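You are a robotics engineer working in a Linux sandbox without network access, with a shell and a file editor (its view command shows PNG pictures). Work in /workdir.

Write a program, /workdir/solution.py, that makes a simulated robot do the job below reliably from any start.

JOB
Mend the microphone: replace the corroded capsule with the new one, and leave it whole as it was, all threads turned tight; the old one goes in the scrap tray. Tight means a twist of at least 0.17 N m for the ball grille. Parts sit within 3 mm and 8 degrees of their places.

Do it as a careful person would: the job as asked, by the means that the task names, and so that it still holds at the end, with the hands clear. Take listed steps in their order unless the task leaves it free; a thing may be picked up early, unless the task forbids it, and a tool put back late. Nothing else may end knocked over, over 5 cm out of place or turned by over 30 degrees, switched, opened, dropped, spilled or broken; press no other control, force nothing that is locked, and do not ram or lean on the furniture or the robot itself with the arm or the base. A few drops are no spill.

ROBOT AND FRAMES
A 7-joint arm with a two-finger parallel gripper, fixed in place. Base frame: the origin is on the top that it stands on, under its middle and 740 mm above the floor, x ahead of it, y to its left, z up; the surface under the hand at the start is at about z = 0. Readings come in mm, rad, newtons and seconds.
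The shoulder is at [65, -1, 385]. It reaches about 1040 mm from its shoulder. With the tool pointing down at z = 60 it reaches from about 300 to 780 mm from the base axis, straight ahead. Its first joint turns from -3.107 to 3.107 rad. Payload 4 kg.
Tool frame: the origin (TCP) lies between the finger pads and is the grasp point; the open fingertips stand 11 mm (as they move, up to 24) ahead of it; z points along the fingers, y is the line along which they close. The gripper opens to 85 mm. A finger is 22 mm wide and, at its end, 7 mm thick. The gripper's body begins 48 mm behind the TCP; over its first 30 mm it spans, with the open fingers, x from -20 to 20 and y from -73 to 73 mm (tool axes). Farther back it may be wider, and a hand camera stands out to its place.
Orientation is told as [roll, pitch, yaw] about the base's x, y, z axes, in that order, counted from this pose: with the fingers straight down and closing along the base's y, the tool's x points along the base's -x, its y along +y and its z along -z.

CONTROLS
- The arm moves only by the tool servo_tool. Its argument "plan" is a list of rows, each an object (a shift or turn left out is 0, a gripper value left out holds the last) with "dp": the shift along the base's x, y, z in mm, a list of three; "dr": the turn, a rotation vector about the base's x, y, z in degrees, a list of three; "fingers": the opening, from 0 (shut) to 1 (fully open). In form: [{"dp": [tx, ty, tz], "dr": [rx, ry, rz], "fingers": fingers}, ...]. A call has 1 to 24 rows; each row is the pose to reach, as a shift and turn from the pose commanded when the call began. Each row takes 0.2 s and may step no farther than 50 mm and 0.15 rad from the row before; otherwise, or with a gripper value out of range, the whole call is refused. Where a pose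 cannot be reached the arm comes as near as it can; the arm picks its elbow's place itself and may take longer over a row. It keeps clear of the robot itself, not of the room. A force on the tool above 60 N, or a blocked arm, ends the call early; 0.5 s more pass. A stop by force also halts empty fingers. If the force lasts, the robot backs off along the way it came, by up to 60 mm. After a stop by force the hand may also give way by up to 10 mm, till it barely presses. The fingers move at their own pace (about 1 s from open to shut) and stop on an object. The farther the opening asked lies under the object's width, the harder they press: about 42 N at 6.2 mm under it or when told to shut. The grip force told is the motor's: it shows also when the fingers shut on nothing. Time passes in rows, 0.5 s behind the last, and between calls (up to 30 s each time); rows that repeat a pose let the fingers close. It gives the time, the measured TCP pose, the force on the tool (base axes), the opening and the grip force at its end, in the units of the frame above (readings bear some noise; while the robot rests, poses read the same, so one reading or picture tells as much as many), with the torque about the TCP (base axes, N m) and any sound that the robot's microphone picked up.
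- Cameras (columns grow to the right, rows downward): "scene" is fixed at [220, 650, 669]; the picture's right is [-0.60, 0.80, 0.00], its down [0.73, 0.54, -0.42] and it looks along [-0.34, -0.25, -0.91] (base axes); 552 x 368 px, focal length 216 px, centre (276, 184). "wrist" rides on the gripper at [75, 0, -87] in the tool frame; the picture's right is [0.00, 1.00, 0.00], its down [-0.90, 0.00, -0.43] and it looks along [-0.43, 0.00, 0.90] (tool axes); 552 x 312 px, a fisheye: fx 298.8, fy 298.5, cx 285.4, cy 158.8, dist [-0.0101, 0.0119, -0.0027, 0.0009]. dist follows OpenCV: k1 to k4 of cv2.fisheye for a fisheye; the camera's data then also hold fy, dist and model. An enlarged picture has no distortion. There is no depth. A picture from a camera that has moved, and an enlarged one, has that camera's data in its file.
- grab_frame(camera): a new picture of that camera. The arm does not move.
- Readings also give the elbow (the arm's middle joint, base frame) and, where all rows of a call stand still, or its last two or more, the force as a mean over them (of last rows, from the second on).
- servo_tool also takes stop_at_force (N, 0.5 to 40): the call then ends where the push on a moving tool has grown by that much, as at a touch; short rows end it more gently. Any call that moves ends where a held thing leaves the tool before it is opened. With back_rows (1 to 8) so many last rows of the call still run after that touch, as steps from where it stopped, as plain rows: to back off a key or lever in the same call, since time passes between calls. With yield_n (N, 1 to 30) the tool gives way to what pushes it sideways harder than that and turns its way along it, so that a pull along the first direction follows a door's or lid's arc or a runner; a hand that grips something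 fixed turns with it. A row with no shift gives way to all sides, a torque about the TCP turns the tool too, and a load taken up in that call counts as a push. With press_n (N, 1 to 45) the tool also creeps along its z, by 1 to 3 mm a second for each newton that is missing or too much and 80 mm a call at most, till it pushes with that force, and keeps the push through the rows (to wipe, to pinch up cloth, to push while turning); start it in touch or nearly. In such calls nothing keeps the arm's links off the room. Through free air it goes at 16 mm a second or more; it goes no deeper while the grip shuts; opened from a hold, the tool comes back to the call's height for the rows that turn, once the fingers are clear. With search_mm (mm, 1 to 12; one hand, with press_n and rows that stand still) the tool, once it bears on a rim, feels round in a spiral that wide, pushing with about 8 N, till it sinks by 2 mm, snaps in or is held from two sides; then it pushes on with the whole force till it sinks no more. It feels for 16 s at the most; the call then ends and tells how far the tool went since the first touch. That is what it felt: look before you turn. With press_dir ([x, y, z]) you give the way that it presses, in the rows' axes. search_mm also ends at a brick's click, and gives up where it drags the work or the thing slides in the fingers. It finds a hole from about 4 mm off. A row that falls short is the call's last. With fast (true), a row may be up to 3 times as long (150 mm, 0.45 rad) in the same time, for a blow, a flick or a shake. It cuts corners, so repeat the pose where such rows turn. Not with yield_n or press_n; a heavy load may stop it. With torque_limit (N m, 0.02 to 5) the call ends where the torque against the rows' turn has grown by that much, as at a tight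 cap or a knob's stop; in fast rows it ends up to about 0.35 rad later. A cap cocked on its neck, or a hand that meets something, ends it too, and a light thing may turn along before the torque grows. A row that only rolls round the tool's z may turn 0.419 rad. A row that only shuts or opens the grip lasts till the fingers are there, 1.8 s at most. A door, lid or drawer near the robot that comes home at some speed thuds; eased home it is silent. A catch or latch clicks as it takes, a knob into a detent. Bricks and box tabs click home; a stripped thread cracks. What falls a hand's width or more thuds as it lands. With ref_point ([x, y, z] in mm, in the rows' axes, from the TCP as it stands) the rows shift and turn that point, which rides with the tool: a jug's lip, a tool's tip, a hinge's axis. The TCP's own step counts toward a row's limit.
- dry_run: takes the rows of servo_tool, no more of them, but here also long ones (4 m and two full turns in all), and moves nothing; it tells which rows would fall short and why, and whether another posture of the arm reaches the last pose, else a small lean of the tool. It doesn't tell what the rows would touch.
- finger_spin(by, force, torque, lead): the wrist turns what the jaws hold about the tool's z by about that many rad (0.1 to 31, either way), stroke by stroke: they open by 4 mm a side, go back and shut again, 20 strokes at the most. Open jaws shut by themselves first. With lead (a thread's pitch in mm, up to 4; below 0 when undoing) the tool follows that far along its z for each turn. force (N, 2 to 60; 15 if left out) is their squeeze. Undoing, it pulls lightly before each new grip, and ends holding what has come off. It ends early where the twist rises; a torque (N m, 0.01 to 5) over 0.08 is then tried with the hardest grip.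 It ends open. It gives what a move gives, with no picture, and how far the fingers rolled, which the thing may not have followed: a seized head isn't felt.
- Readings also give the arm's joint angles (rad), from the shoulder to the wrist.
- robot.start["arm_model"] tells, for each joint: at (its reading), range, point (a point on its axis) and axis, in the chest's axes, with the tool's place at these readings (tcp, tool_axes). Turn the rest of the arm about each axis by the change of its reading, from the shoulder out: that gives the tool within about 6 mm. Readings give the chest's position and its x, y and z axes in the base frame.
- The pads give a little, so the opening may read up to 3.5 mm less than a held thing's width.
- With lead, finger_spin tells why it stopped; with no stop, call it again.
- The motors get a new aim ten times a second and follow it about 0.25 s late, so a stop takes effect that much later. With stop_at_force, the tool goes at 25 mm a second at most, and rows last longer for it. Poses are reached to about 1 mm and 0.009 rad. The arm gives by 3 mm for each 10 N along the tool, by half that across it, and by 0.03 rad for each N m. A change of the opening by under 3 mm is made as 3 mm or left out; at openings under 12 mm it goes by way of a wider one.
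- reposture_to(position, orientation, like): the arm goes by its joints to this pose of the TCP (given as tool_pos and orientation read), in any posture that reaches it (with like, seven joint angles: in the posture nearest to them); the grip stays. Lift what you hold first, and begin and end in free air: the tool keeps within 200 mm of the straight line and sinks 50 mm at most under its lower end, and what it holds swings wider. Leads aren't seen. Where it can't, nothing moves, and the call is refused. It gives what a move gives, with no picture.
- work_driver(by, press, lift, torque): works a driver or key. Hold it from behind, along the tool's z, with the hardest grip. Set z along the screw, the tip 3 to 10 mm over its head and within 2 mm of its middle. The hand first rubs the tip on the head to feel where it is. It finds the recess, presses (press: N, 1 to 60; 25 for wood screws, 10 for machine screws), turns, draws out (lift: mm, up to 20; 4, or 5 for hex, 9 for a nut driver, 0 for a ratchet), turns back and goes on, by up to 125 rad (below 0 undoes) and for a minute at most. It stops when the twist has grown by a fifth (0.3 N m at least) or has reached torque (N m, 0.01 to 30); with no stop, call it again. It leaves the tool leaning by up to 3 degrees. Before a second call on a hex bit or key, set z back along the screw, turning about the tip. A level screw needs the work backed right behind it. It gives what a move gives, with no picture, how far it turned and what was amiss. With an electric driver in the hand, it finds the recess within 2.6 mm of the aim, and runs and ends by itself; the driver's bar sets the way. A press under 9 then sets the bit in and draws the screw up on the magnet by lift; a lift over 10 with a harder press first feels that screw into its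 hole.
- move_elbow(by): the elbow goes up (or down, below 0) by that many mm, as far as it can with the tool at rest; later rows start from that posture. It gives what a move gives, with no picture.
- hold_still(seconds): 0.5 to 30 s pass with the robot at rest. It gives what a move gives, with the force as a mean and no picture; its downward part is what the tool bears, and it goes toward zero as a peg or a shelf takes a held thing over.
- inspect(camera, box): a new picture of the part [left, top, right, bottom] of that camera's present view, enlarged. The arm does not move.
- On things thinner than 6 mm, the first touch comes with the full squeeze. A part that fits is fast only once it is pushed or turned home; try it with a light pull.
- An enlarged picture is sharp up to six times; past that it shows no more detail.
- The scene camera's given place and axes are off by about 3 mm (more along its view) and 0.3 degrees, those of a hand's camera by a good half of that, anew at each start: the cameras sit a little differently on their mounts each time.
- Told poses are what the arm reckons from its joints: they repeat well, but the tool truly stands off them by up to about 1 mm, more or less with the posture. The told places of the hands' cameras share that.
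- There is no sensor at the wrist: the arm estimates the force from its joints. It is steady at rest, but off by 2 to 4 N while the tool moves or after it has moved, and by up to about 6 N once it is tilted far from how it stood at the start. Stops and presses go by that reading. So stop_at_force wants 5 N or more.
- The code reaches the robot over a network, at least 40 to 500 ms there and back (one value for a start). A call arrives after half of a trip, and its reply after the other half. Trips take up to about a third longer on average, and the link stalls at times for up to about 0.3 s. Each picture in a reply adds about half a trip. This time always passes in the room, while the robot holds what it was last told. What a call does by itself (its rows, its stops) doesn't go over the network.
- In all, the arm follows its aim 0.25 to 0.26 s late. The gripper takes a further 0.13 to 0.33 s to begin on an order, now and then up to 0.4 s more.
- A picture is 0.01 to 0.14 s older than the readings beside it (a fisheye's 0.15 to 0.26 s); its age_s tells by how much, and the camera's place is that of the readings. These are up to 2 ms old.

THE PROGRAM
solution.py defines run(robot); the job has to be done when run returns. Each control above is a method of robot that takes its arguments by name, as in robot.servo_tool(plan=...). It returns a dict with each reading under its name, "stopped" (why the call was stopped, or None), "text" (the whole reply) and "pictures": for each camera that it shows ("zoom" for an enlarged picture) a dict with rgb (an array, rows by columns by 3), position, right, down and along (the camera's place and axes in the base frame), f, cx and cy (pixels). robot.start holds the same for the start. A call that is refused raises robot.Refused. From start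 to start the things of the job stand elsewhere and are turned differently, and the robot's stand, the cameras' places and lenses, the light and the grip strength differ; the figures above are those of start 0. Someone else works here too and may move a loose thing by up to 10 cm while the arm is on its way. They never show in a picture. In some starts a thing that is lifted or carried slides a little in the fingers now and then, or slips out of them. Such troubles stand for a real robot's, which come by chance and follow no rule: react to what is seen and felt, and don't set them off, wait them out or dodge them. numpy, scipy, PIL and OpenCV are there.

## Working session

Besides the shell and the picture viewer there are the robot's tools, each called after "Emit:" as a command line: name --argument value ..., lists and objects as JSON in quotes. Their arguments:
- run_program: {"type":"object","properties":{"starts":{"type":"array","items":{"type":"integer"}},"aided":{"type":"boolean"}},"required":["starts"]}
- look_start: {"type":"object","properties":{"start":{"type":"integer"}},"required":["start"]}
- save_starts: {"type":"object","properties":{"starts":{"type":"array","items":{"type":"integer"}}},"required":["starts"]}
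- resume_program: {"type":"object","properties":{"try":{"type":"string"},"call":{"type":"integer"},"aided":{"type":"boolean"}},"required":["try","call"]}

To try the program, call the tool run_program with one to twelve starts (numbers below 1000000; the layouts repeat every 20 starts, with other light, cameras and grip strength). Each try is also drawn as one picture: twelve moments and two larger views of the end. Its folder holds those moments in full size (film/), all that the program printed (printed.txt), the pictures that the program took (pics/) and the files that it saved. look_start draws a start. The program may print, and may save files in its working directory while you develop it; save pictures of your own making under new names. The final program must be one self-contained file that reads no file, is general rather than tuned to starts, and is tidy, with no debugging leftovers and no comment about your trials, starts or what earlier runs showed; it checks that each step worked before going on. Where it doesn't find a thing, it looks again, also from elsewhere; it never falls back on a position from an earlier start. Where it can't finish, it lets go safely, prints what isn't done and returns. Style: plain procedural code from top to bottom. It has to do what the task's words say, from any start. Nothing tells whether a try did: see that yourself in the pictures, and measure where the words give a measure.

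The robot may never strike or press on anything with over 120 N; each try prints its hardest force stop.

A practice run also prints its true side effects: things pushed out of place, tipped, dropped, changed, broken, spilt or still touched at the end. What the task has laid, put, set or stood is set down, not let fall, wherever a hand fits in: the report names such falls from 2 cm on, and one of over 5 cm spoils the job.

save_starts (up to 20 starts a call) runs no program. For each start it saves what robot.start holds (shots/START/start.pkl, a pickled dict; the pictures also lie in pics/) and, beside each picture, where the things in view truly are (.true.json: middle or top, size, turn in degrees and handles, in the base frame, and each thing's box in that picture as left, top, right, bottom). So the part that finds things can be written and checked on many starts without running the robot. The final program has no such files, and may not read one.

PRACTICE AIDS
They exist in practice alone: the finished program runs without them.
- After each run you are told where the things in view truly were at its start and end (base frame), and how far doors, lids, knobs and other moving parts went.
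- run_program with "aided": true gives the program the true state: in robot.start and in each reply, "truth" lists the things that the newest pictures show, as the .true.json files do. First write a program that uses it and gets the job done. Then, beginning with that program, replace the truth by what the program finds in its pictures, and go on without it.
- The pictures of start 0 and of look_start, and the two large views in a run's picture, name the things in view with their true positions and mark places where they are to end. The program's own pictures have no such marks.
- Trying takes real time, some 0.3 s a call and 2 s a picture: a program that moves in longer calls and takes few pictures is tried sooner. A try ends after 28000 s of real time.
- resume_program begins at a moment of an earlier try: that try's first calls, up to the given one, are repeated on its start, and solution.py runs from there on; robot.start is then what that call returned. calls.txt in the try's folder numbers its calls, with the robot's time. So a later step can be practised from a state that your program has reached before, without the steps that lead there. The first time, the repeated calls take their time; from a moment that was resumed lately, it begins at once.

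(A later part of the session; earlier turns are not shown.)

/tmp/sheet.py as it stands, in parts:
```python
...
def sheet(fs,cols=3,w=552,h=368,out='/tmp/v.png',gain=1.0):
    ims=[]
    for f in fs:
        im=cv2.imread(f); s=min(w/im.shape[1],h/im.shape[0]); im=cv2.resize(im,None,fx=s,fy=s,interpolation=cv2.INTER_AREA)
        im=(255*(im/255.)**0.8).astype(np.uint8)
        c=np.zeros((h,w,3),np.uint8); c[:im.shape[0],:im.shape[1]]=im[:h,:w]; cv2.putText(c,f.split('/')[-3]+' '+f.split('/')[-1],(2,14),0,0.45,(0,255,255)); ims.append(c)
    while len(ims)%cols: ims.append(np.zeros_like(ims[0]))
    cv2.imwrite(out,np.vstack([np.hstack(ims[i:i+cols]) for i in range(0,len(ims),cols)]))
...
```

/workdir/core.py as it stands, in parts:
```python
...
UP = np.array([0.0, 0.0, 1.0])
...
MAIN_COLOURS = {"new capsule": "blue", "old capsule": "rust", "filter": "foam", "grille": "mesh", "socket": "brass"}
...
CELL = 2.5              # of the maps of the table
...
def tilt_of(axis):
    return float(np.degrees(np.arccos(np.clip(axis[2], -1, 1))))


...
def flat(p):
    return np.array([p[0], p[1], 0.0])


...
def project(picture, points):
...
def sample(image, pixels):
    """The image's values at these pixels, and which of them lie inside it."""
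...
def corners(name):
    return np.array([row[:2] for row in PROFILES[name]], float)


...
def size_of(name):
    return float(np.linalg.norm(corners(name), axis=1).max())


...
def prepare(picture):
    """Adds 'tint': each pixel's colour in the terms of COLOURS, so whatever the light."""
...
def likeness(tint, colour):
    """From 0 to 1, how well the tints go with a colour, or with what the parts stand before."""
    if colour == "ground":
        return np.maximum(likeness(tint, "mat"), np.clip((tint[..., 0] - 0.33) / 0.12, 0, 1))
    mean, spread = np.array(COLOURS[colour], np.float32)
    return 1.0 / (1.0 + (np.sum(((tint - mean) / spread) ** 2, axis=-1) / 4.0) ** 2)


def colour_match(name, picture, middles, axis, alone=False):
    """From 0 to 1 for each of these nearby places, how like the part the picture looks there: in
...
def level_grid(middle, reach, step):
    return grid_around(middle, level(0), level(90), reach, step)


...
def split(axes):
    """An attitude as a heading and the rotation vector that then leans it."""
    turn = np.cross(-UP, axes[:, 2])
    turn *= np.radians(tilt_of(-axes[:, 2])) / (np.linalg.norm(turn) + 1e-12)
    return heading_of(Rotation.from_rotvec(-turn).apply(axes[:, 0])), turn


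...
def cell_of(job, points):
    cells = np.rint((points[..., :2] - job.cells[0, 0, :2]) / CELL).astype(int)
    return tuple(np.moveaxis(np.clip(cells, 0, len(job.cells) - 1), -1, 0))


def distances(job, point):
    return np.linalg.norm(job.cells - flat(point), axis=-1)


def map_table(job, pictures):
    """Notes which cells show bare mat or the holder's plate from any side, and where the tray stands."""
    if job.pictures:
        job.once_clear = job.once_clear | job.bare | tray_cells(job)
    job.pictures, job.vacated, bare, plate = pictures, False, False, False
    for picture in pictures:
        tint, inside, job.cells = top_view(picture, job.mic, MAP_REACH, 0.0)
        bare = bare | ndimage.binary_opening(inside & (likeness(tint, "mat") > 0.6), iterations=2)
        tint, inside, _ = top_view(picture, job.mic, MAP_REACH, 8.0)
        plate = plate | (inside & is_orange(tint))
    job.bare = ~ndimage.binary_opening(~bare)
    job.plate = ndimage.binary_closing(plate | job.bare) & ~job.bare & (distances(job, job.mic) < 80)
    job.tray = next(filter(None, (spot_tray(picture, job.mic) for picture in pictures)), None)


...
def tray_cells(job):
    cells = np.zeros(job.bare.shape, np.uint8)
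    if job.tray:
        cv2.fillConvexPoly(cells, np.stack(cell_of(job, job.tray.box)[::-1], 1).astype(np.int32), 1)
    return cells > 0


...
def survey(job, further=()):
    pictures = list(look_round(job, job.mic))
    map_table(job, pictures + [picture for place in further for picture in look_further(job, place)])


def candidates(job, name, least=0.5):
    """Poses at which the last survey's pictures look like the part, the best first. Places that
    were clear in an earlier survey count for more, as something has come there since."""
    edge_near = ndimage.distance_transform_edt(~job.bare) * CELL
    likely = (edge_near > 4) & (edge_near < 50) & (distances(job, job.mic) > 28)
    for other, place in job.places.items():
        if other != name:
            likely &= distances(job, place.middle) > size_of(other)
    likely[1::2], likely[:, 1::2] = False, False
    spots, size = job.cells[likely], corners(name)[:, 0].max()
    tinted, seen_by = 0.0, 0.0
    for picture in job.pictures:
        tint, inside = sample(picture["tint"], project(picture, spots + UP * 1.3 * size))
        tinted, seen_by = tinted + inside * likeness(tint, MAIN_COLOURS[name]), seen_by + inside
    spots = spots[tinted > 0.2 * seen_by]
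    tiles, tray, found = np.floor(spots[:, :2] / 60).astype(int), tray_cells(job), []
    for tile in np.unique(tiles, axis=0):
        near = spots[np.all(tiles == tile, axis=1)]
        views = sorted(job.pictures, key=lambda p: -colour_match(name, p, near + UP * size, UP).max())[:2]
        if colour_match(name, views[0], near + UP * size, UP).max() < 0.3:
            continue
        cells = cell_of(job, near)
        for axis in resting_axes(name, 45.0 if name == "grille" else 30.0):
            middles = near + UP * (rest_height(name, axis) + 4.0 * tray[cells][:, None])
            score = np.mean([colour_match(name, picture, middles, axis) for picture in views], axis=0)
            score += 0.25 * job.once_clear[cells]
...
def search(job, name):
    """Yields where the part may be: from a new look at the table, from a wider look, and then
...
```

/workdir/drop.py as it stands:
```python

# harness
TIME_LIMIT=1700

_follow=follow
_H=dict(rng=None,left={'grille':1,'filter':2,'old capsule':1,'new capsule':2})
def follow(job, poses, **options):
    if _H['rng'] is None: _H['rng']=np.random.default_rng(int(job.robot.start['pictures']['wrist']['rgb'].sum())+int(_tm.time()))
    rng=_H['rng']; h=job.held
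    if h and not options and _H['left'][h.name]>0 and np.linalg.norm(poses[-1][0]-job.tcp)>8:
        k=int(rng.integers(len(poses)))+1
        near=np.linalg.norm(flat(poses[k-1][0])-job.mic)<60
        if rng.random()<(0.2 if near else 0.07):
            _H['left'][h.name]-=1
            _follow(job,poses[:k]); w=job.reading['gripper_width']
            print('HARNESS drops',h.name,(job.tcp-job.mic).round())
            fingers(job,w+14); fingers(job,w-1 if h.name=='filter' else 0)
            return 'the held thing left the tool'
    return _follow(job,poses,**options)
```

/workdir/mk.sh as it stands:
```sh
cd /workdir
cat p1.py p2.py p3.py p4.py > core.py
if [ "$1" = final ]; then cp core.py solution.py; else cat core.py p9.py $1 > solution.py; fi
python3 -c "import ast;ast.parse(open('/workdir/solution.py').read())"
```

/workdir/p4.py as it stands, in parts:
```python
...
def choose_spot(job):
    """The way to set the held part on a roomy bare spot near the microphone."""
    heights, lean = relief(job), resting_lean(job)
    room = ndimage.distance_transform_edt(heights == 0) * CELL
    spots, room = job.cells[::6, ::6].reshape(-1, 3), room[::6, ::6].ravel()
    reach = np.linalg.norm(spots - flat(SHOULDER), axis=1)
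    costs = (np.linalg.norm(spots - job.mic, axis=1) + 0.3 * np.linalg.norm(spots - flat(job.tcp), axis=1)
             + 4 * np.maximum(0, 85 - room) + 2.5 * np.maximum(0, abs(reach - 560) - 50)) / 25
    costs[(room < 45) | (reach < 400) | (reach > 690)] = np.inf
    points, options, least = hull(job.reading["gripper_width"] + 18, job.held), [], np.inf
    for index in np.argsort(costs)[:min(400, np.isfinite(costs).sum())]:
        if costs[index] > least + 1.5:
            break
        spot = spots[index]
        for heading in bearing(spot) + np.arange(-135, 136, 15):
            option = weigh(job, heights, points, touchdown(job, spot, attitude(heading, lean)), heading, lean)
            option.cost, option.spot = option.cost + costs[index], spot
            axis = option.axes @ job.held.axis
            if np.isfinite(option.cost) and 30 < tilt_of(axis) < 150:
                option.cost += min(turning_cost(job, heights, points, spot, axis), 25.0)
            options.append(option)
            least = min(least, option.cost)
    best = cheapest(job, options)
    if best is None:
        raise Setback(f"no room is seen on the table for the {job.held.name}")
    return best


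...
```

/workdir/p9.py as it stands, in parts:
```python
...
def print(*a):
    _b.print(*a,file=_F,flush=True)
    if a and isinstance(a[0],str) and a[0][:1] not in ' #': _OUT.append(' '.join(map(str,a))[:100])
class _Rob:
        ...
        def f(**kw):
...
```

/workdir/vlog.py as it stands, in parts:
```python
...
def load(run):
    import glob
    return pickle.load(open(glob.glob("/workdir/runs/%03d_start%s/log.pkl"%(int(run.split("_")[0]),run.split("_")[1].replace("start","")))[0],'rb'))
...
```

```bash
cd /workdir && sh mk.sh && cat > /tmp/c20.py <<'EOF'
import sys; sys.path.insert(0,'/workdir')
import numpy as np,cv2,vlog
from core import *
L=vlog.load('42_20'); M=[e for e in L if e['name']=='map']
print([e['n'] for e in M])
e=[e for e in M if e['n']>254][0]
ims=[]
P=np.array([68.,491,19])
for p in e['pics']:
    pp=prepare(dict(p)); u,v=project(p,P); 
    cm=colour_match('new capsule',pp,level_grid(P,5,2.5),UP).max()
    t,ins=sample(pp['tint'],project(p,level_grid(flat(P)+UP*1.3*11.9,10,5)))
    print(u,v,cm,likeness(t,'blue').reshape(5,5).round(1))
    im=cv2.warpAffine(p['rgb'],np.array([[4,0,200-4*u],[0,4,200-4*v]],float),(400,400),flags=cv2.INTER_CUBIC)
    ims.append((255*(im/255.)**0.7).astype(np.uint8))
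vlog.sheet(ims,4,'/tmp/v.png')
EOF
python3 /tmp/c20.py
```

```text
[20, 55, 120, 183, 263, 271, 315, 330, 343, 351, 396, 411, 424, 432, 476, 497, 517, 525, 569, 578, 591, 599, 713, 759]
343.56584912980696 50.64881766450867 0.9558047354221344 [[0.2 0.2 0.2 0.2 0.2]
 [0.2 0.2 0.2 0.2 0.2]
 [0.2 0.2 0.2 0.2 0.2]
 [0.2 0.2 0.2 0.2 0.3]
 [0.2 0.3 0.3 0.3 0.3]]
312.2425940822278 134.06542358777548 0.8870739261163099 [[0.2 0.2 0.2 0.2 0.2]
 [0.2 0.2 0.2 0.2 0.4]
 [0.2 0.2 0.2 0.2 0.6]
 [0.2 0.2 0.2 0.2 0.8]
 [0.2 0.2 0.2 0.3 0.3]]
228.57886197731364 108.04057588912052 0.947666436433792 [[0.2 0.2 0.2 0.4 0.4]
 [0.2 0.2 0.2 0.2 0.8]
 [0.2 0.2 0.2 0.2 0.6]
 [0.2 0.2 0.2 0.2 0.5]
 [0.2 0.2 0.2 0.2 0.3]]
253.82690782476908 22.510343284618585 0.9615349173545837 [[0.2 0.2 0.2 0.2 0.2]
 [0.2 0.2 0.2 0.2 0.2]
 [0.2 0.2 0.2 0.2 0.2]
 [0.2 0.2 0.2 0.2 0.2]
 [0.2 0.2 0.2 0.2 0.2]]
```

View /tmp/v.png

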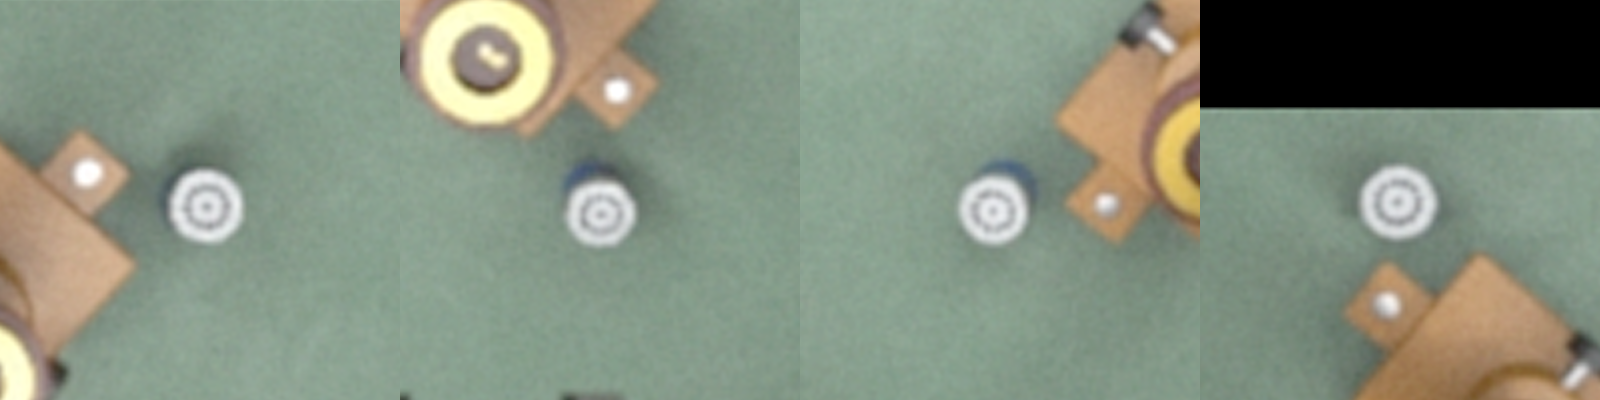

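```bash
cd /workdir && cat > /tmp/evalc.py <<'EOF'
import sys; sys.path.insert(0,'/workdir')
import numpy as np,glob,pickle,time,importlib
from multiprocessing import Pool
import core as m
N={'grille':'ball grille','filter':'pop filter','old capsule':'corroded capsule','new capsule':'new capsule'}
def one(f):
    try: L=pickle.load(open(f,'rb'))
    except Exception: return []
    job=m.SimpleNamespace(pictures=[],once_clear=np.zeros((401,401),bool),tray=None,places={},stack=[])
    out=[];last={}
    for e in L:
        if e['name']!='map': continue
        job.mic=e['mic']; m.map_table(job,[m.prepare(dict(p)) for p in e['pics']])
        for name,tn in N.items():
            t=e['truth'].get(tn)
            if not t or t['centre'][2]>45 or t['centre'][2]<0: continue
            c=np.array(t['centre'],float)
            key=(name,tuple(c.round()),len(e['pics']))
            if last.get(key,0)>=2: continue
            last[key]=last.get(key,0)+1
            job.places={k:v for k,v in e['places'].items() if k!=name}
            t0=time.process_time(); cs=m.candidates(job,name); dt=time.process_time()-t0
            rank=next((i for i,p in enumerate(cs) if np.linalg.norm(m.flat(p.middle-c))<18),-1)
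            out.append((f.split('/')[-2],e['n'],name,rank,len(cs),round(dt,1),t['tilt'],(c-job.mic).round().tolist()))
    return out
fs=sorted(glob.glob('/workdir/runs/03[5-9]_*/log.pkl')+glob.glob('/workdir/runs/04[02]_*/log.pkl'))
with Pool(4) as p: R=sum(p.map(one,fs,1),[])
pickle.dump(R,open(sys.argv[1],'wb'))
r=np.array([x[3] for x in R]); print(len(R),'rank0',(r==0).sum(),'rank1-4',((r>0)&(r<5)).sum(),'later',(r>=5).sum(),'missed',(r<0).sum(),'cpu mean %.2f max %.1f'%(np.mean([x[5] for x in R]),max(x[5] for x in R)))
for x in R:
    if x[3]!=0: print(x)
EOF
nproc; OMP_NUM_THREADS=1 timeout 560 python3 /tmp/evalc.py /tmp/a.pkl
```

```text
2
```

```bash
cd /workdir && ls runs/03[5-9]_*/log.pkl runs/04[02]_*/log.pkl | wc -l; du -shc runs/03[5-9]_*/log.pkl runs/04[02]_*/log.pkl | sort -h | tail -8; free -g; ps aux | grep evalc | head -3
```

```text
17
44M	runs/039_start11/log.pkl
53M	runs/042_start22/log.pkl
57M	runs/042_start39/log.pkl
61M	runs/042_start36/log.pkl
65M	runs/042_start29/log.pkl
66M	runs/042_start33/log.pkl
141M	runs/042_start20/log.pkl
603M	total
               total        used        free      shared  buff/cache   available
Mem:               3           0           3           0           0           3
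Swap:              0           0           0
agent    23162  0.0  0.0   4320  2628 ?        S    03:20   0:00 grep evalc
```

```bash
cd /workdir && cp core.py /tmp/core_a.py && python3 - <<'EOF'
s=open('p3.py').read()
old=s[s.index('def candidates(job'):s.index('    tiles, tray, found =')]
new='''def candidates(job, name, least=0.5):
    """Poses at which the last survey's pictures look like the part, the best first. It is looked
    for where its main colour shows or something narrow stands. Places that were clear in an
    earlier survey count for more, as something has come there since."""
    edge_near = ndimage.distance_transform_edt(~job.bare) * CELL
    likely = (edge_near > 4) & (edge_near < 50) & (distances(job, job.mic) > 28)
    for other, place in job.places.items():
        if other != name:
            likely &= distances(job, place.middle) > size_of(other)
    likely[1::2], likely[:, 1::2] = False, False
    spots, size = job.cells[likely], corners(name)[:, 0].max()
    tinted, seen_by = 0.0, 0.0
    for picture in job.pictures:
        tint, inside = sample(picture["tint"], project(picture, spots + UP * 1.3 * size))
        tinted, seen_by = tinted + inside * likeness(tint, MAIN_COLOURS[name]), seen_by + inside
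    narrow = ndimage.maximum_filter(edge_near, size=13)[likely] < 20
    spots = spots[(tinted > 0.2 * seen_by) | narrow]
'''
s=s.replace(old,new); open('p3.py','w').write(s)
EOF
sh mk.sh; cp core.py /tmp/core_b.py
sed -i 's/^import core as m/m=importlib.import_module(sys.argv[2])/; s/^with Pool(4) as p: R=.*/R=sum(map(one,fs),[])/' /tmp/evalc.py
cd /tmp; (OMP_NUM_THREADS=1 timeout 1500 python3 /tmp/evalc.py /tmp/a.pkl core_a > a.txt 2>&1 &  OMP_NUM_THREADS=1 timeout 1500 python3 /tmp/evalc.py /tmp/b.pkl core_b > b.txt 2>&1; wait); cat a.txt b.txt
```

```text
Still running in the background as job /tmp/bash_jobs.1000/413565b7d2a6 (pid 23176).
```

```bash
cd /tmp; cat a.txt b.txt; ps aux | grep evalc | head -4; uptime
```

```text
91 rank0 82 rank1-4 5 later 0 missed 4 cpu mean 11.47 max 44.2
('039_start11', 77, 'new capsule', 1, 6, 6.4, 90, [120.0, -344.0, 12.0])
('042_start20', 263, 'new capsule', -1, 2, 5.3, 0, [-32.0, -81.0, 19.0])
('042_start20', 271, 'new capsule', -1, 2, 5.4, 0, [-32.0, -81.0, 19.0])
('042_start20', 315, 'new capsule', -1, 7, 8.3, 0, [-32.0, -81.0, 19.0])
('042_start20', 396, 'new capsule', -1, 11, 8.1, 0, [-32.0, -81.0, 19.0])
('042_start29', 59, 'new capsule', 1, 4, 5.2, 90, [92.0, 89.0, 12.0])
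('042_start29', 261, 'old capsule', 2, 19, 13.8, 0, [27.0, 263.0, 23.0])
('042_start29', 393, 'old capsule', 2, 21, 13.4, 0, [27.0, 263.0, 23.0])
('042_start39', 82, 'new capsule', 1, 2, 3.4, 90, [44.0, -108.0, 12.0])
91 rank0 78 rank1-4 12 later 0 missed 1 cpu mean 12.42 max 43.8
('039_start11', 77, 'new capsule', 1, 16, 8.9, 90, [120.0, -344.0, 12.0])
('040_start1', 48, 'new capsule', 3, 14, 10.4, 90, [117.0, 198.0, 12.0])
('040_start12', 48, 'new capsule', 4, 17, 7.2, 90, [-88.0, -33.0, 12.0])
('040_start14', 52, 'new capsule', 1, 23, 8.3, 90, [-131.0, -11.0, 12.0])
('040_start2', 49, 'new capsule', 1, 10, 7.1, 90, [-32.0, -119.0, 12.0])
('042_start20', 315, 'new capsule', -1, 10, 10.5, 0, [-32.0, -81.0, 19.0])
('042_start27', 51, 'new capsule', 3, 10, 4.9, 90, [-73.0, -20.0, 12.0])
('042_start29', 59, 'new capsule', 1, 9, 6.3, 90, [92.0, 89.0, 12.0])
('042_start29', 261, 'old capsule', 2, 19, 13.5, 0, [27.0, 263.0, 23.0])
('042_start29', 393, 'old capsule', 2, 21, 12.8, 0, [27.0, 263.0, 23.0])
('042_start32', 55, 'new capsule', 1, 8, 3.7, 90, [-86.0, -33.0, 12.0])
('042_start36', 93, 'new capsule', 2, 8, 5.6, 90, [76.0, -54.0, 12.0])
('042_start39', 82, 'new capsule', 1, 6, 5.5, 90, [44.0, -108.0, 12.0])
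agent    23527  0.0  0.0   4320  2692 ?        S    03:40   0:00 grep evalc
 03:40:27 up 18:59,  0 users,  load average: 1.12, 1.78, 1.90
```

```bash
cd /workdir && python3 - <<'EOF'
s=open('p3.py').read()
s=s.replace('''    narrow = ndimage.maximum_filter(edge_near, size=13)[likely] < 20
    spots = spots[(tinted > 0.2 * seen_by) | narrow]
''','''    spots = spots[(tinted > 0.2 * seen_by) | job.once_clear[likely]]
''')
s=s.replace('''It is looked
    for where its main colour shows or something narrow stands. Places that were clear in an
    earlier survey count for more, as something has come there since."""''','''It is looked
    for where its main colour shows, and above all where something has come since an earlier survey."""''')
s=s.replace("job.once_clear = job.once_clear | job.bare | tray_cells(job)","job.once_clear = job.once_clear | job.bare | job.vacated | tray_cells(job)")
open('p3.py','w').write(s)
EOF
sh mk.sh; cp core.py /tmp/core_c.py; cd /tmp; sed "s/^fs=.*/fs=sorted(glob.glob('\/workdir\/runs\/042_*\/log.pkl'))[int(sys.argv[3])::2]/" evalc.py > evalc2.py
(OMP_NUM_THREADS=1 timeout 570 python3 evalc2.py /tmp/c0.pkl core_c 0 > a.txt 2>&1 &  OMP_NUM_THREADS=1 timeout 570 python3 evalc2.py /tmp/c1.pkl core_c 1 > b.txt 2>&1; wait); cat a.txt b.txt
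```

```text
34 rank0 30 rank1-4 1 later 2 missed 1 cpu mean 11.08 max 31.2
('042_start20', 55, 'new capsule', 3, 14, 6.5, 90, [123.0, -178.0, 12.0])
('042_start20', 315, 'new capsule', -1, 15, 11.0, 0, [-32.0, -81.0, 19.0])
('042_start27', 51, 'new capsule', 9, 13, 5.2, 90, [-73.0, -20.0, 12.0])
('042_start38', 53, 'new capsule', 5, 14, 4.8, 90, [122.0, -23.0, 12.0])
```

```bash
cd /tmp; cat b.txt; cat > one.py <<'EOF'
import sys; sys.path.insert(0,'/workdir')
import numpy as np,pickle,cv2
import core as m
L=pickle.load(open(f'/workdir/runs/{sys.argv[1]}/log.pkl','rb'))
job=m.SimpleNamespace(pictures=[],once_clear=np.zeros((401,401),bool),tray=None,places={},stack=[])
for e in L:
    if e['name']!='map': continue
    job.mic=e['mic']; m.map_table(job,[m.prepare(dict(p)) for p in e['pics']])
    if e['n']==int(sys.argv[2]): break
cs=m.candidates(job,'new capsule')
im=np.zeros((401,401,3),np.uint8); im[job.bare]=(0,120,0); im[job.once_clear&~job.bare]=(0,0,255)
im=cv2.resize(im,None,fx=2,fy=2,interpolation=cv2.INTER_NEAREST)
for i,c in enumerate(cs):
    a,b=m.cell_of(job,c.middle); cv2.putText(im,str(i),(int(b*2),int(a*2)),0,0.6,(255,255,255),2); print((c.middle-job.mic).round(),m.tilt_of(c.axis))
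cv2.imwrite('/tmp/v.png',im)
EOF
python3 one.py 042_start27 51
```

```text
[  50. -210.   12.] 90.0
[ -10. -155.   16.] 90.0
[  10. -180.   22.] 0.0
[ 60. -85.  16.] 90.0
[  65. -175.   16.] 90.0
[ 115. -145.   16.] 90.0
[  95. -165.   16.] 90.0
[ 100. -120.   16.] 90.0
[  45. -130.   22.] 0.0
[-75. -20.  12.] 90.0
[ -70. -500.   12.] 90.0
[-30.   0.  18.] 0.0
[ -95. -495.   18.] 180.0
```

View /tmp/v.png

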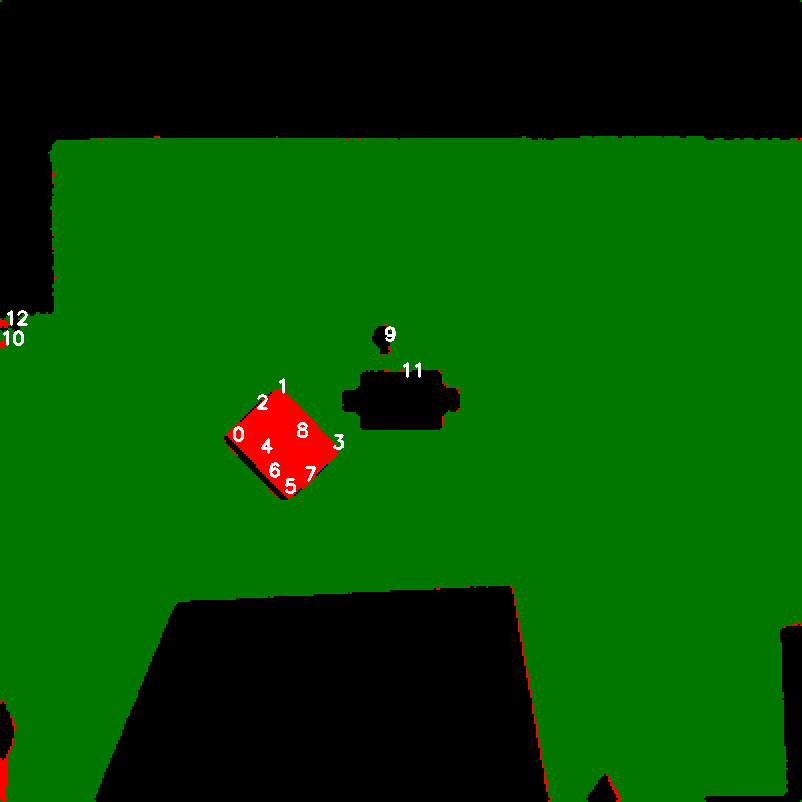

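```bash
cd /workdir && python3 - <<'EOF'
s=open('p3.py').read()
s=s.replace('''    spots, size = job.cells[likely], corners(name)[:, 0].max()
''','''    spots, size, tray = job.cells[likely], corners(name)[:, 0].max(), tray_cells(job)
''')
s=s.replace('''    spots = spots[(tinted > 0.2 * seen_by) | job.once_clear[likely]]
    tiles, tray, found = np.floor(spots[:, :2] / 60).astype(int), tray_cells(job), []
''','''    newly_taken = job.once_clear & ~ndimage.binary_dilation(tray, iterations=4)
    spots = spots[(tinted > 0.2 * seen_by) | newly_taken[likely]]
    tiles, found = np.floor(spots[:, :2] / 60).astype(int), []
''')
open('p3.py','w').write(s)
EOF
sh mk.sh; cp core.py /tmp/core_c.py; cd /tmp
(OMP_NUM_THREADS=1 timeout 1200 python3 evalc2.py /tmp/c0.pkl core_c 0 > a.txt 2>&1 &  OMP_NUM_THREADS=1 timeout 1200 python3 evalc2.py /tmp/c1.pkl core_c 1 > b.txt 2>&1; wait); cat a.txt b.txt
```

```text
34 rank0 33 rank1-4 0 later 0 missed 1 cpu mean 9.67 max 32.8
('042_start20', 315, 'new capsule', -1, 8, 5.3, 0, [-32.0, -81.0, 19.0])
41 rank0 37 rank1-4 4 later 0 missed 0 cpu mean 12.97 max 41.4
('042_start29', 59, 'new capsule', 1, 3, 4.9, 90, [92.0, 89.0, 12.0])
('042_start29', 261, 'old capsule', 2, 19, 13.0, 0, [27.0, 263.0, 23.0])
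('042_start29', 393, 'old capsule', 2, 21, 11.7, 0, [27.0, 263.0, 23.0])
('042_start39', 82, 'new capsule', 1, 3, 4.6, 90, [44.0, -108.0, 12.0])
```

```bash
cd /workdir && python3 - <<'EOF'
import glob,re,numpy as np
for f in sorted(glob.glob('runs/*/dev.txt')):
    T=open(f).read().split('\n')
    mic=None
    for i,l in enumerate(T):
        if 'calib' in l: mic=np.array([float(x) for x in re.findall(r'-?\d+\.?\d*',l)[:3]])
        m=re.match(r'Setback: the (.*) is no longer',l)
        if m and mic is not None:
            name=m.group(1); h=[x for x in T[max(0,i-6):i] if 'HARNESS' in x]
            nxt=next((x for x in T[i:i+40] if re.search(r'(top|rest)#\d+ '+name,x) and 'true (' in x),None)
            p=nxt and np.array([float(x) for x in re.findall(r'-?\d+\.?\d*',nxt.split('true')[1])[:4]])
            print(f.split('/')[1],name,h[-1].split(name)[1] if h else 'REAL', '->', None if p is None else ((p[:3]-mic).round(),p[3]))
EOF
```

```text
032_start20 grille  [130.  -6. 144.] -> (array([128., -59.,  26.]), np.float64(77.0))
032_start20 old capsule  [ -0.   0. 174.] -> (array([  0.,  -1., 132.]), np.float64(0.0))
032_start21 old capsule  [-95. 171. 145.] -> (array([-119.,  156.,   16.]), np.float64(90.0))
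032_start22 filter  [ 34. -48. 198.] -> (array([ 64., -25.,  12.]), np.float64(0.0))
032_start22 old capsule  [  2.   0. 175.] -> (array([  4.,   3., 136.]), np.float64(28.0))
032_start22 new capsule  [ -45. -103.  138.] -> (array([-76., -44.,  12.]), np.float64(90.0))
032_start22 new capsule  [-82. -31.  83.] -> (array([-70., -53.,  19.]), np.float64(180.0))
032_start22 filter  [  1.  -1. 188.] -> (array([  2.,  -5., 155.]), np.float64(22.0))
032_start22 grille  [-45.  81. 264.] -> (array([334., 371.,  27.]), np.float64(145.0))
032_start26 old capsule  [ -1.  -0. 194.] -> (array([ 72., 232.,  12.]), np.float64(90.0))
032_start26 old capsule REAL -> (array([ 74., 239.,  12.]), np.float64(90.0))
032_start26 new capsule  [-149.  -77.   47.] -> (array([-150.,  -74.,   12.]), np.float64(90.0))
032_start26 new capsule  [-168.  -81.   61.] -> (array([-163.,  -77.,   12.]), np.float64(90.0))
032_start27 grille  [ 36.  -3. 208.] -> (array([ 85., -16.,  26.]), np.float64(107.0))
032_start27 old capsule  [ 21. -58. 194.] -> (array([  21., -224.,   12.]), np.float64(90.0))
032_start29 grille  [-99.  -4. 208.] -> (array([ 24., 278.,  30.]), np.float64(90.0))
032_start29 filter  [ 33.  -5. 197.] -> (array([109., -30.,  12.]), np.float64(0.0))
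033_start40 new capsule REAL -> (array([ 110., -156.,   12.]), np.float64(90.0))
039_start11 filter REAL -> (array([147., -22.,  12.]), np.float64(0.0))
042_start20 grille  [-125.  -20.  122.] -> (array([-893.,  599., -713.]), np.float64(0.0))
042_start20 old capsule  [ -0.   0. 184.] -> (array([  0.,  -1., 132.]), np.float64(0.0))
042_start20 new capsule  [ 120. -175.   51.] -> (array([ 128., -158.,   12.]), np.float64(90.0))
042_start20 new capsule  [-31. -15. 217.] -> (array([-32., -80.,  19.]), np.float64(0.0))
042_start20 filter  [129.  -5. 171.] -> (array([130.,  -7.,  12.]), np.float64(0.0))
042_start22 new capsule  [  5. 195. 115.] -> (array([ 52., 147.,  12.]), np.float64(90.0))
042_start22 new capsule  [ 50. 153.  98.] -> (array([ 54., 149.,  12.]), np.float64(90.0))
042_start22 grille  [ -0.  -0. 206.] -> (array([ -0.,  -1., 148.]), np.float64(0.0))
042_start27 grille  [  0.   1. 184.] -> (array([  1.,   1., 148.]), np.float64(0.0))
042_start29 grille  [-125.   -5.   66.] -> (array([-124.,   -4.,   27.]), np.float64(0.0))
042_start29 old capsule  [ -1.   1. 183.] -> (array([  5.,   3., 136.]), np.float64(20.0))
042_start29 new capsule  [117. -72. 218.] -> (array([143., -67.,  12.]), np.float64(90.0))
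042_start29 filter  [ -0.  -1. 230.] -> (array([  1.,  -0., 143.]), np.float64(0.0))
042_start30 grille  [ -0.   1. 207.] -> (array([ -1.,  -1., 148.]), np.float64(0.0))
042_start32 grille  [  1.  -1. 208.] -> (array([  1.,  -0., 148.]), np.float64(0.0))
042_start33 filter  [  1.  -1. 207.] -> (array([ -0.,  -1., 143.]), np.float64(0.0))
042_start33 new capsule REAL -> (array([ -62., -153.,   12.]), np.float64(90.0))
042_start33 new capsule  [-212.  -87.   44.] -> (array([-225.,  -79.,   12.]), np.float64(90.0))
042_start33 new capsule  [-238.  -83.   56.] -> (array([-250., -104.,   19.]), np.float64(0.0))
042_start36 filter  [ -0.  -0. 180.] -> (array([ -0.,   0., 143.]), np.float64(0.0))
042_start36 filter  [174. -66.  94.] -> (array([175., -66.,  12.]), np.float64(0.0))
042_start36 new capsule  [  86. -111.  174.] -> (array([  55., -106.,   12.]), np.float64(90.0))
042_start38 grille  [  0.  -0. 191.] -> (array([  0.,  -0., 148.]), np.float64(0.0))
042_start39 filter  [ -1.  -0. 197.] -> (array([ -1.,   0., 143.]), np.float64(0.0))
042_start39 new capsule  [  41. -111.   52.] -> (array([  83., -187.,   12.]), np.float64(90.0))
042_start39 new capsule  [-233.   34.   52.] -> (array([-213.,   41.,   12.]), np.float64(90.0))
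042_start39 filter  [ -0.   0. 209.] -> (array([ -1.,   0., 143.]), np.float64(0.0))
```

```bash
cd /workdir && python3 - <<'EOF'
s=open('p4.py').read()
s=s.replace('''    """The way to set the held part on a roomy bare spot near the microphone."""
''','''    """The way to set the held part on a roomy bare spot near the microphone. The round grille
    is rather kept from the bench's front edge."""
''')
s=s.replace('''    costs[(room < 45) | (reach < 400) | (reach > 690)] = np.inf
''','''    if job.held.name == "grille":
        costs += np.maximum(0, (spots - job.mic) @ job.wall.normal) / 40
    costs[(room < 45) | (reach < 400) | (reach > 690)] = np.inf
''')
open('p4.py','w').write(s)
s=open('drop.py').read()
s=s.replace("left={'grille':1,","left={'grille':2,").replace("0.2 if near else 0.07","0.13 if near else 0.07")
open('drop.py','w').write(s)
EOF
sh mk.sh drop.py
```

```text
(no output)
```

Emit:
run_program --starts '[1376,1089,1011,1027,1061,1012,1014,1017,1018,1005,1008,1002]' --aided true

```text
start 1376: the program ran to its end; ended at 1724 s after 684 calls; force stops 0; side effects: mic grille on the floor; picture: runs/051_start1376/film.png
truly, at the start (base frame, mm): new capsule middle [125.0, 516.0, 12.0], turned 14.0 degrees; ball grille middle [50.0, 570.0, 145.0], turned -90.0 degrees; scrap tray top [177.0, 645.0, 4.0], turned -63.0 degrees
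truly, at the end (base frame, mm): pop filter middle [50.0, 569.0, 143.0], turned -120.0 degrees; corroded capsule middle [176.0, 643.0, 23.0], turned -99.0 degrees; scrap tray top [177.0, 646.0, 4.0], turned -63.0 degrees; scrap tray middle [177.0, 646.0, 11.0], turned -63.0 degrees; leaflet middle [397.0, 461.0, 133.0], turned -90.0 degrees
HARNESS drops grille [-125.   -3.   42.] | HARNESS drops filter [176. -65.  44.] | HARNESS drops grille [-105.   -4.  208.] | Setback: the grille is no longer in the fingers. | Setback: the grille is nowhere to be seen within reach. | Setback: the grille is nowhere to be seen within reach. | Stopped: the job is taking too long. | Not done: screw the grille tight. | cpu 506

start 1089: the program ran to its end; ended at 857 s after 431 calls; force stops 0; side effects: none; picture: runs/051_start1089/film.png
truly, at the start (base frame, mm): new capsule middle [191.0, 660.0, 12.0], turned -7.0 degrees; ball grille middle [100.0, 570.0, 145.0], turned -90.0 degrees; scrap tray top [125.0, 826.0, 4.0], turned -122.0 degrees
truly, at the end (base frame, mm): ball grille middle [100.0, 570.0, 145.0], turned -133.0 degrees; corroded capsule middle [125.0, 838.0, 16.0], turned -5.0 degrees; scrap tray top [126.0, 827.0, 4.0], turned -122.0 degrees; scrap tray middle [126.0, 827.0, 11.0], turned -122.0 degrees
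HARNESS drops grille [  0.   1. 208.] | Setback: the grille is no longer in the fingers. | HARNESS drops filter [-124.   -6.   96.] | Setback: the filter is no longer in the fingers. | HARNESS drops old capsule [ 15. 133. 185.] | Setback: the old capsule is no longer in the fingers. | HARNESS drops filter [-124.   -6.   43.] | Setback: the filter is no longer in the fingers. | HARNESS drops grille [  1.   0. 198.] | Setback: the grille is no longer in the fingers. | The grille holds a twist of 0.58 N m. | The microphone is mended. | cpu 71

start 1011: the program ran to its end; ended at 773 s after 398 calls; force stops 0; side effects: none; picture: runs/051_start1011/film.png
truly, at the start (base frame, mm): new capsule middle [487.0, -47.0, 12.0], turned 83.0 degrees; ball grille middle [368.0, 297.0, 145.0], turned -135.0 degrees; scrap tray top [462.0, 175.0, 4.0], turned -134.0 degrees
truly, at the end (base frame, mm): ball grille middle [368.0, 297.0, 145.0], turned -131.0 degrees; corroded capsule middle [493.0, 188.0, 16.0], turned -66.0 degrees; scrap tray top [463.0, 175.0, 4.0], turned -133.0 degrees; scrap tray middle [463.0, 175.0, 11.0], turned -133.0 degrees
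Setback: the arm did not get there: stopped in row 2: the arm was blocked; the commanded pose is now | Setback: the arm did not get there: stopped in row 2: the arm was blocked; the commanded pose is now | Setback: the arm did not get there: stopped in row 2: the arm was blocked; the commanded pose is now | HARNESS drops grille [  1.   1. 198.] | Setback: the grille is no longer in the fingers. | HARNESS drops old capsule [ -4.  -3. 169.] | HARNESS drops new capsule [ 88. 155.  73.] | Setback: the new capsule is no longer in the fingers. | HARNESS drops new capsule [  1.   0. 179.] | Setback: the new capsule is no longer in the fingers. | The grille holds a twist of 0.54 N m. | The microphone is mended. | cpu 46

start 1027: the program ran to its end; ended at 729 s after 293 calls; force stops 0; side effects: none; picture: runs/051_start1027/film.png
truly, at the start (base frame, mm): new capsule middle [126.0, 548.0, 12.0], turned 10.0 degrees; ball grille middle [200.0, 570.0, 145.0], turned -90.0 degrees; scrap tray top [253.0, 424.0, 4.0], turned 43.0 degrees
truly, at the end (base frame, mm): ball grille middle [200.0, 570.0, 145.0], turned 60.0 degrees; corroded capsule middle [253.0, 425.0, 16.0], turned 156.0 degrees; scrap tray top [253.0, 425.0, 4.0], turned 43.0 degrees; scrap tray middle [253.0, 425.0, 11.0], turned 43.0 degrees; leaflet middle [537.0, 502.0, 133.0], turned -87.0 degrees
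HARNESS drops old capsule [ -0.  -1. 173.] | Setback: the old capsule is no longer in the fingers. | The grille holds a twist of 0.56 N m. | The microphone is mended. | cpu 39

start 1061: the program ran to its end; ended at 1116 s after 558 calls; force stops 0; side effects: none; picture: runs/051_start1061/film.png
truly, at the start (base frame, mm): new capsule middle [698.0, 198.0, 12.0], turned 115.0 degrees; ball grille middle [580.0, 0.0, 145.0], turned 0.0 degrees; scrap tray top [487.0, 170.0, 4.0], turned -155.0 degrees
truly, at the end (base frame, mm): ball grille middle [580.0, 0.0, 145.0], turned 155.0 degrees; corroded capsule middle [477.0, 167.0, 16.0], turned 27.0 degrees; scrap tray top [487.0, 170.0, 4.0], turned -155.0 degrees; scrap tray middle [487.0, 170.0, 11.0], turned -155.0 degrees; leaflet middle [598.0, 353.0, 133.0], turned -1.0 degrees
HARNESS drops filter [  -7. -125.  157.] | Setback: the filter is no longer in the fingers. | HARNESS drops old capsule [  1.   1. 193.] | Setback: the old capsule is no longer in the fingers. | Setback: the old capsule is no longer in the fingers. | Setback: the fingers missed the new capsule. | HARNESS drops new capsule [  99. -113.   44.] | Setback: the new capsule is no longer in the fingers. | Setback: the new capsule is no longer in the fingers. | HARNESS drops new capsule [ 101. -111.  173.] | Setback: the new capsule is no longer in the fingers. | Setback: the new capsule is no longer in the fingers. | The grille holds a twist of 0.50 N m. | The microphone is mended. | cpu 102

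start 1012: the program ran to its end; ended at 1174 s after 614 calls; force stops 0; side effects: none; picture: runs/051_start1012/film.png
truly, at the start (base frame, mm): new capsule middle [493.0, 167.0, 12.0], turned -163.0 degrees; ball grille middle [580.0, 200.0, 145.0], turned 0.0 degrees; scrap tray top [424.0, 304.0, 4.0], turned 39.0 degrees; scrap tray middle [424.0, 304.0, 11.0], turned 39.0 degrees
truly, at the end (base frame, mm): ball grille middle [580.0, 200.0, 145.0], turned 157.0 degrees; corroded capsule middle [424.0, 304.0, 23.0], turned 22.0 degrees; scrap tray top [424.0, 304.0, 4.0], turned 39.0 degrees; scrap tray middle [424.0, 304.0, 11.0], turned 39.0 degrees; leaflet middle [672.0, 564.0, 133.0], turned 6.0 degrees
HARNESS drops grille [ -3. 114.  41.] | Setback: the filter is no longer in the fingers. | HARNESS drops new capsule [-88. -37.  35.] | Setback: the new capsule is no longer in the fingers. | Setback: the new capsule is no longer in the fingers. | HARNESS drops new capsule [  65. -152.   89.] | Setback: the new capsule is no longer in the fingers. | Setback: the new capsule is no longer in the fingers. | Setback: the new capsule is no longer in the fingers. | HARNESS drops filter [ -46. -126.  100.] | Setback: the filter is no longer in the fingers. | HARNESS drops filter [ -57. -116.   83.] | Setback: the filter is no longer in the fingers. | The grille holds a twist of 0.46 N m. | The microphone is mended. | cpu 113

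start 1014: the program ran to its end; ended at 1731 s after 873 calls; force stops 0; side effects: none; picture: runs/051_start1014/film.png
truly, at the start (base frame, mm): new capsule middle [271.0, 322.0, 12.0], turned -47.0 degrees; ball grille middle [403.0, 332.0, 145.0], turned -135.0 degrees; scrap tray top [556.0, 428.0, 4.0], turned -107.0 degrees
truly, at the end (base frame, mm): pop filter middle [403.0, 332.0, 143.0], turned -155.0 degrees; ball grille middle [533.0, 192.0, 27.0], turned -173.0 degrees; corroded capsule middle [556.0, 428.0, 16.0], turned 132.0 degrees; scrap tray top [556.0, 428.0, 4.0], turned -107.0 degrees; scrap tray middle [556.0, 428.0, 11.0], turned -107.0 degrees
HARNESS drops filter [-65. 114.  96.] | Setback: the filter is no longer in the fingers. | HARNESS drops old capsule [  1.  -0. 193.] | Setback: the old capsule is no longer in the fingers. | HARNESS drops new capsule [-56. 111.  97.] | Setback: the new capsule is no longer in the fingers. | HARNESS drops new capsule [  0.   2. 166.] | HARNESS drops grille [ 99. -80.  54.] | Setback: the grille is no longer in the fingers. | HARNESS drops grille [ 74. -62. 208.] | Setback: the grille is no longer in the fingers. | Setback: the fingers missed the grille. | Setback: the grille has turned in the fingers. | Setback: the grille could not be stood upright. | Setback: the grille could not be stood upright. | Stopped: the job is taking too long. | Not done: screw the grille tight. | cpu 274

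start 1017: the program ran to its end; ended at 1723 s after 974 calls; force stops 0; side effects: mic grille on the floor; picture: runs/051_start1017/film.png
truly, at the start (base frame, mm): new capsule middle [275.0, 466.0, 12.0], turned 50.0 degrees; ball grille middle [150.0, 470.0, 145.0], turned -90.0 degrees; scrap tray top [239.0, 643.0, 4.0], turned -103.0 degrees
truly, at the end (base frame, mm): pop filter middle [25.0, 510.0, 12.0], turned -74.0 degrees; new capsule middle [275.0, 466.0, 12.0], turned 50.0 degrees; corroded capsule middle [-7.0, 614.0, 12.0], turned -99.0 degrees; scrap tray top [239.0, 643.0, 4.0], turned -103.0 degrees; scrap tray middle [239.0, 643.0, 11.0], turned -103.0 degrees
HARNESS drops grille [-24.  40. 208.] | Setback: the grille is no longer in the fingers. | Setback: the hand cannot get into the scrap tray. | Setback: the old capsule is no longer in the fingers. | Setback: the hand cannot get into the scrap tray. | Setback: the hand cannot get into the scrap tray. | Setback: the old capsule is no longer in the fingers. | Setback: the hand cannot get into the scrap tray. | HARNESS drops old capsule [-122.  143.   44.] | Setback: the old capsule is no longer in the fingers. | Setback: the hand cannot get into the scrap tray. | Setback: the hand cannot get into the scrap tray. | Setback: the hand cannot get into the scrap tray. | Setback: the hand cannot get into the scrap tray. | Setback: the hand cannot get into the scrap tray. | Setback: the hand cannot get into the scrap tray. | Setback: the hand cannot get into the scrap tray. | Setback: the old capsule is no longer in the fingers. | Setback: the hand cannot get into the scrap tray. | Setback: the hand cannot get into the scrap tray. | Setback: the hand cannot get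 into the scrap tray. | Setback: the old capsule is no longer in the fingers. | Setback: the hand cannot get into the scrap tray. | Setback: the hand cannot get into the scrap tray. | Setback: the hand cannot get into the scrap tray. | Setback: the hand cannot get into the scrap tray. | Setback: the hand cannot get into the scrap tray. | Setback: the hand cannot get into the scrap tray. | Setback: the hand cannot get into the scrap tray. | Setback: the old capsule is no longer in the fingers. | Setback: the hand cannot get into the scrap tray. | Setback: the old capsule is no longer in the fingers. | Setback: the hand cannot get into the scrap tray. | Not done: put the old capsule in the scrap tray; fit the new capsule; put the pop filter back; screw | cpu 236

start 1018: the program ran to its end; ended at 1037 s after 542 calls; force stops 0; side effects: none; picture: runs/051_start1018/film.png
truly, at the start (base frame, mm): new capsule middle [322.0, 547.0, 12.0], turned -98.0 degrees; ball grille middle [200.0, 570.0, 145.0], turned -90.0 degrees; scrap tray top [225.0, 825.0, 4.0], turned -93.0 degrees
truly, at the end (base frame, mm): ball grille middle [200.0, 570.0, 145.0], turned 60.0 degrees; corroded capsule middle [226.0, 826.0, 16.0], turned -101.0 degrees; scrap tray top [225.0, 825.0, 4.0], turned -93.0 degrees; scrap tray middle [225.0, 825.0, 11.0], turned -93.0 degrees; leaflet middle [545.0, 641.0, 133.0], turned -83.0 degrees
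HARNESS drops filter [  0.  -0. 180.] | Setback: the filter is no longer in the fingers. | HARNESS drops filter [ 29. -42. 198.] | Setback: the filter is no longer in the fingers. | HARNESS drops old capsule [  1.  33. 183.] | Setback: the old capsule is no longer in the fingers. | HARNESS drops new capsule [176. -55.  63.] | Setback: the new capsule is no longer in the fingers. | HARNESS drops new capsule [178. -76.  71.] | Setback: the new capsule is no longer in the fingers. | Setback: the filter is no longer in the fingers. | Setback: the filter is no longer in the fingers. | HARNESS drops grille [  1.  -1. 188.] | Setback: the grille is no longer in the fingers. | The grille holds a twist of 0.50 N m. | The microphone is mended. | cpu 111

start 1005: the program ran to its end; ended at 660 s after 309 calls; force stops 0; side effects: none; picture: runs/051_start1005/film.png
truly, at the start (base frame, mm): new capsule middle [227.0, 508.0, 12.0], turned -158.0 degrees; ball grille middle [150.0, 520.0, 145.0], turned -90.0 degrees; scrap tray top [210.0, 665.0, 4.0], turned -102.0 degrees
truly, at the end (base frame, mm): ball grille middle [150.0, 520.0, 145.0], turned 64.0 degrees; corroded capsule middle [226.0, 699.0, 16.0], turned -12.0 degrees; scrap tray top [211.0, 668.0, 4.0], turned -102.0 degrees; scrap tray middle [211.0, 668.0, 11.0], turned -102.0 degrees; leaflet middle [467.0, 402.0, 133.0], turned -106.0 degrees
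HARNESS drops filter [-97. 115.  61.] | Setback: the filter is no longer in the fingers. | HARNESS drops old capsule [ 59. 142.  97.] | Setback: the old capsule is no longer in the fingers. | HARNESS drops new capsule [ -0.   1. 176.] | Setback: the new capsule is no longer in the fingers. | The grille holds a twist of 0.54 N m. | The microphone is mended. | cpu 56

start 1008: the program ran to its end; ended at 867 s after 401 calls; force stops 0; side effects: none; picture: runs/051_start1008/film.png
truly, at the start (base frame, mm): new capsule middle [317.0, 497.0, 12.0], turned 92.0 degrees; ball grille middle [150.0, 570.0, 145.0], turned -90.0 degrees; scrap tray top [255.0, 655.0, 4.0], turned 1.0 degrees
truly, at the end (base frame, mm): ball grille middle [150.0, 570.0, 145.0], turned 65.0 degrees; corroded capsule middle [253.0, 651.0, 23.0], turned -96.0 degrees; scrap tray top [255.0, 655.0, 4.0], turned 1.0 degrees; scrap tray middle [255.0, 655.0, 11.0], turned 1.0 degrees
HARNESS drops old capsule [  0.  -1. 157.] | HARNESS drops new capsule [ 189. -139.   63.] | Setback: the new capsule is no longer in the fingers. | HARNESS drops new capsule [ 185. -110.   97.] | Setback: the new capsule is no longer in the fingers. | The grille holds a twist of 0.50 N m. | The microphone is mended. | cpu 49

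start 1002: the program ran to its end; ended at 637 s after 273 calls; force stops 0; side effects: none; picture: runs/051_start1002/film.png
truly, at the start (base frame, mm): new capsule middle [478.0, 108.0, 12.0], turned -50.0 degrees; ball grille middle [509.0, 226.0, 145.0], turned -135.0 degrees; scrap tray top [661.0, 244.0, 4.0], turned -54.0 degrees; leaflet middle [732.0, 11.0, 133.0], turned -145.0 degrees
truly, at the end (base frame, mm): ball grille middle [509.0, 226.0, 145.0], turned 7.0 degrees; corroded capsule middle [658.0, 243.0, 23.0], turned -141.0 degrees; scrap tray top [661.0, 244.0, 4.0], turned -54.0 degrees; scrap tray middle [661.0, 244.0, 11.0], turned -54.0 degrees; leaflet middle [732.0, 11.0, 133.0], turned -145.0 degrees
HARNESS drops filter [-64. 115.  35.] | HARNESS drops grille [  1.   0. 187.] | Setback: the grille is no longer in the fingers. | The grille holds a twist of 0.84 N m. | The microphone is mended. | cpu 26
```

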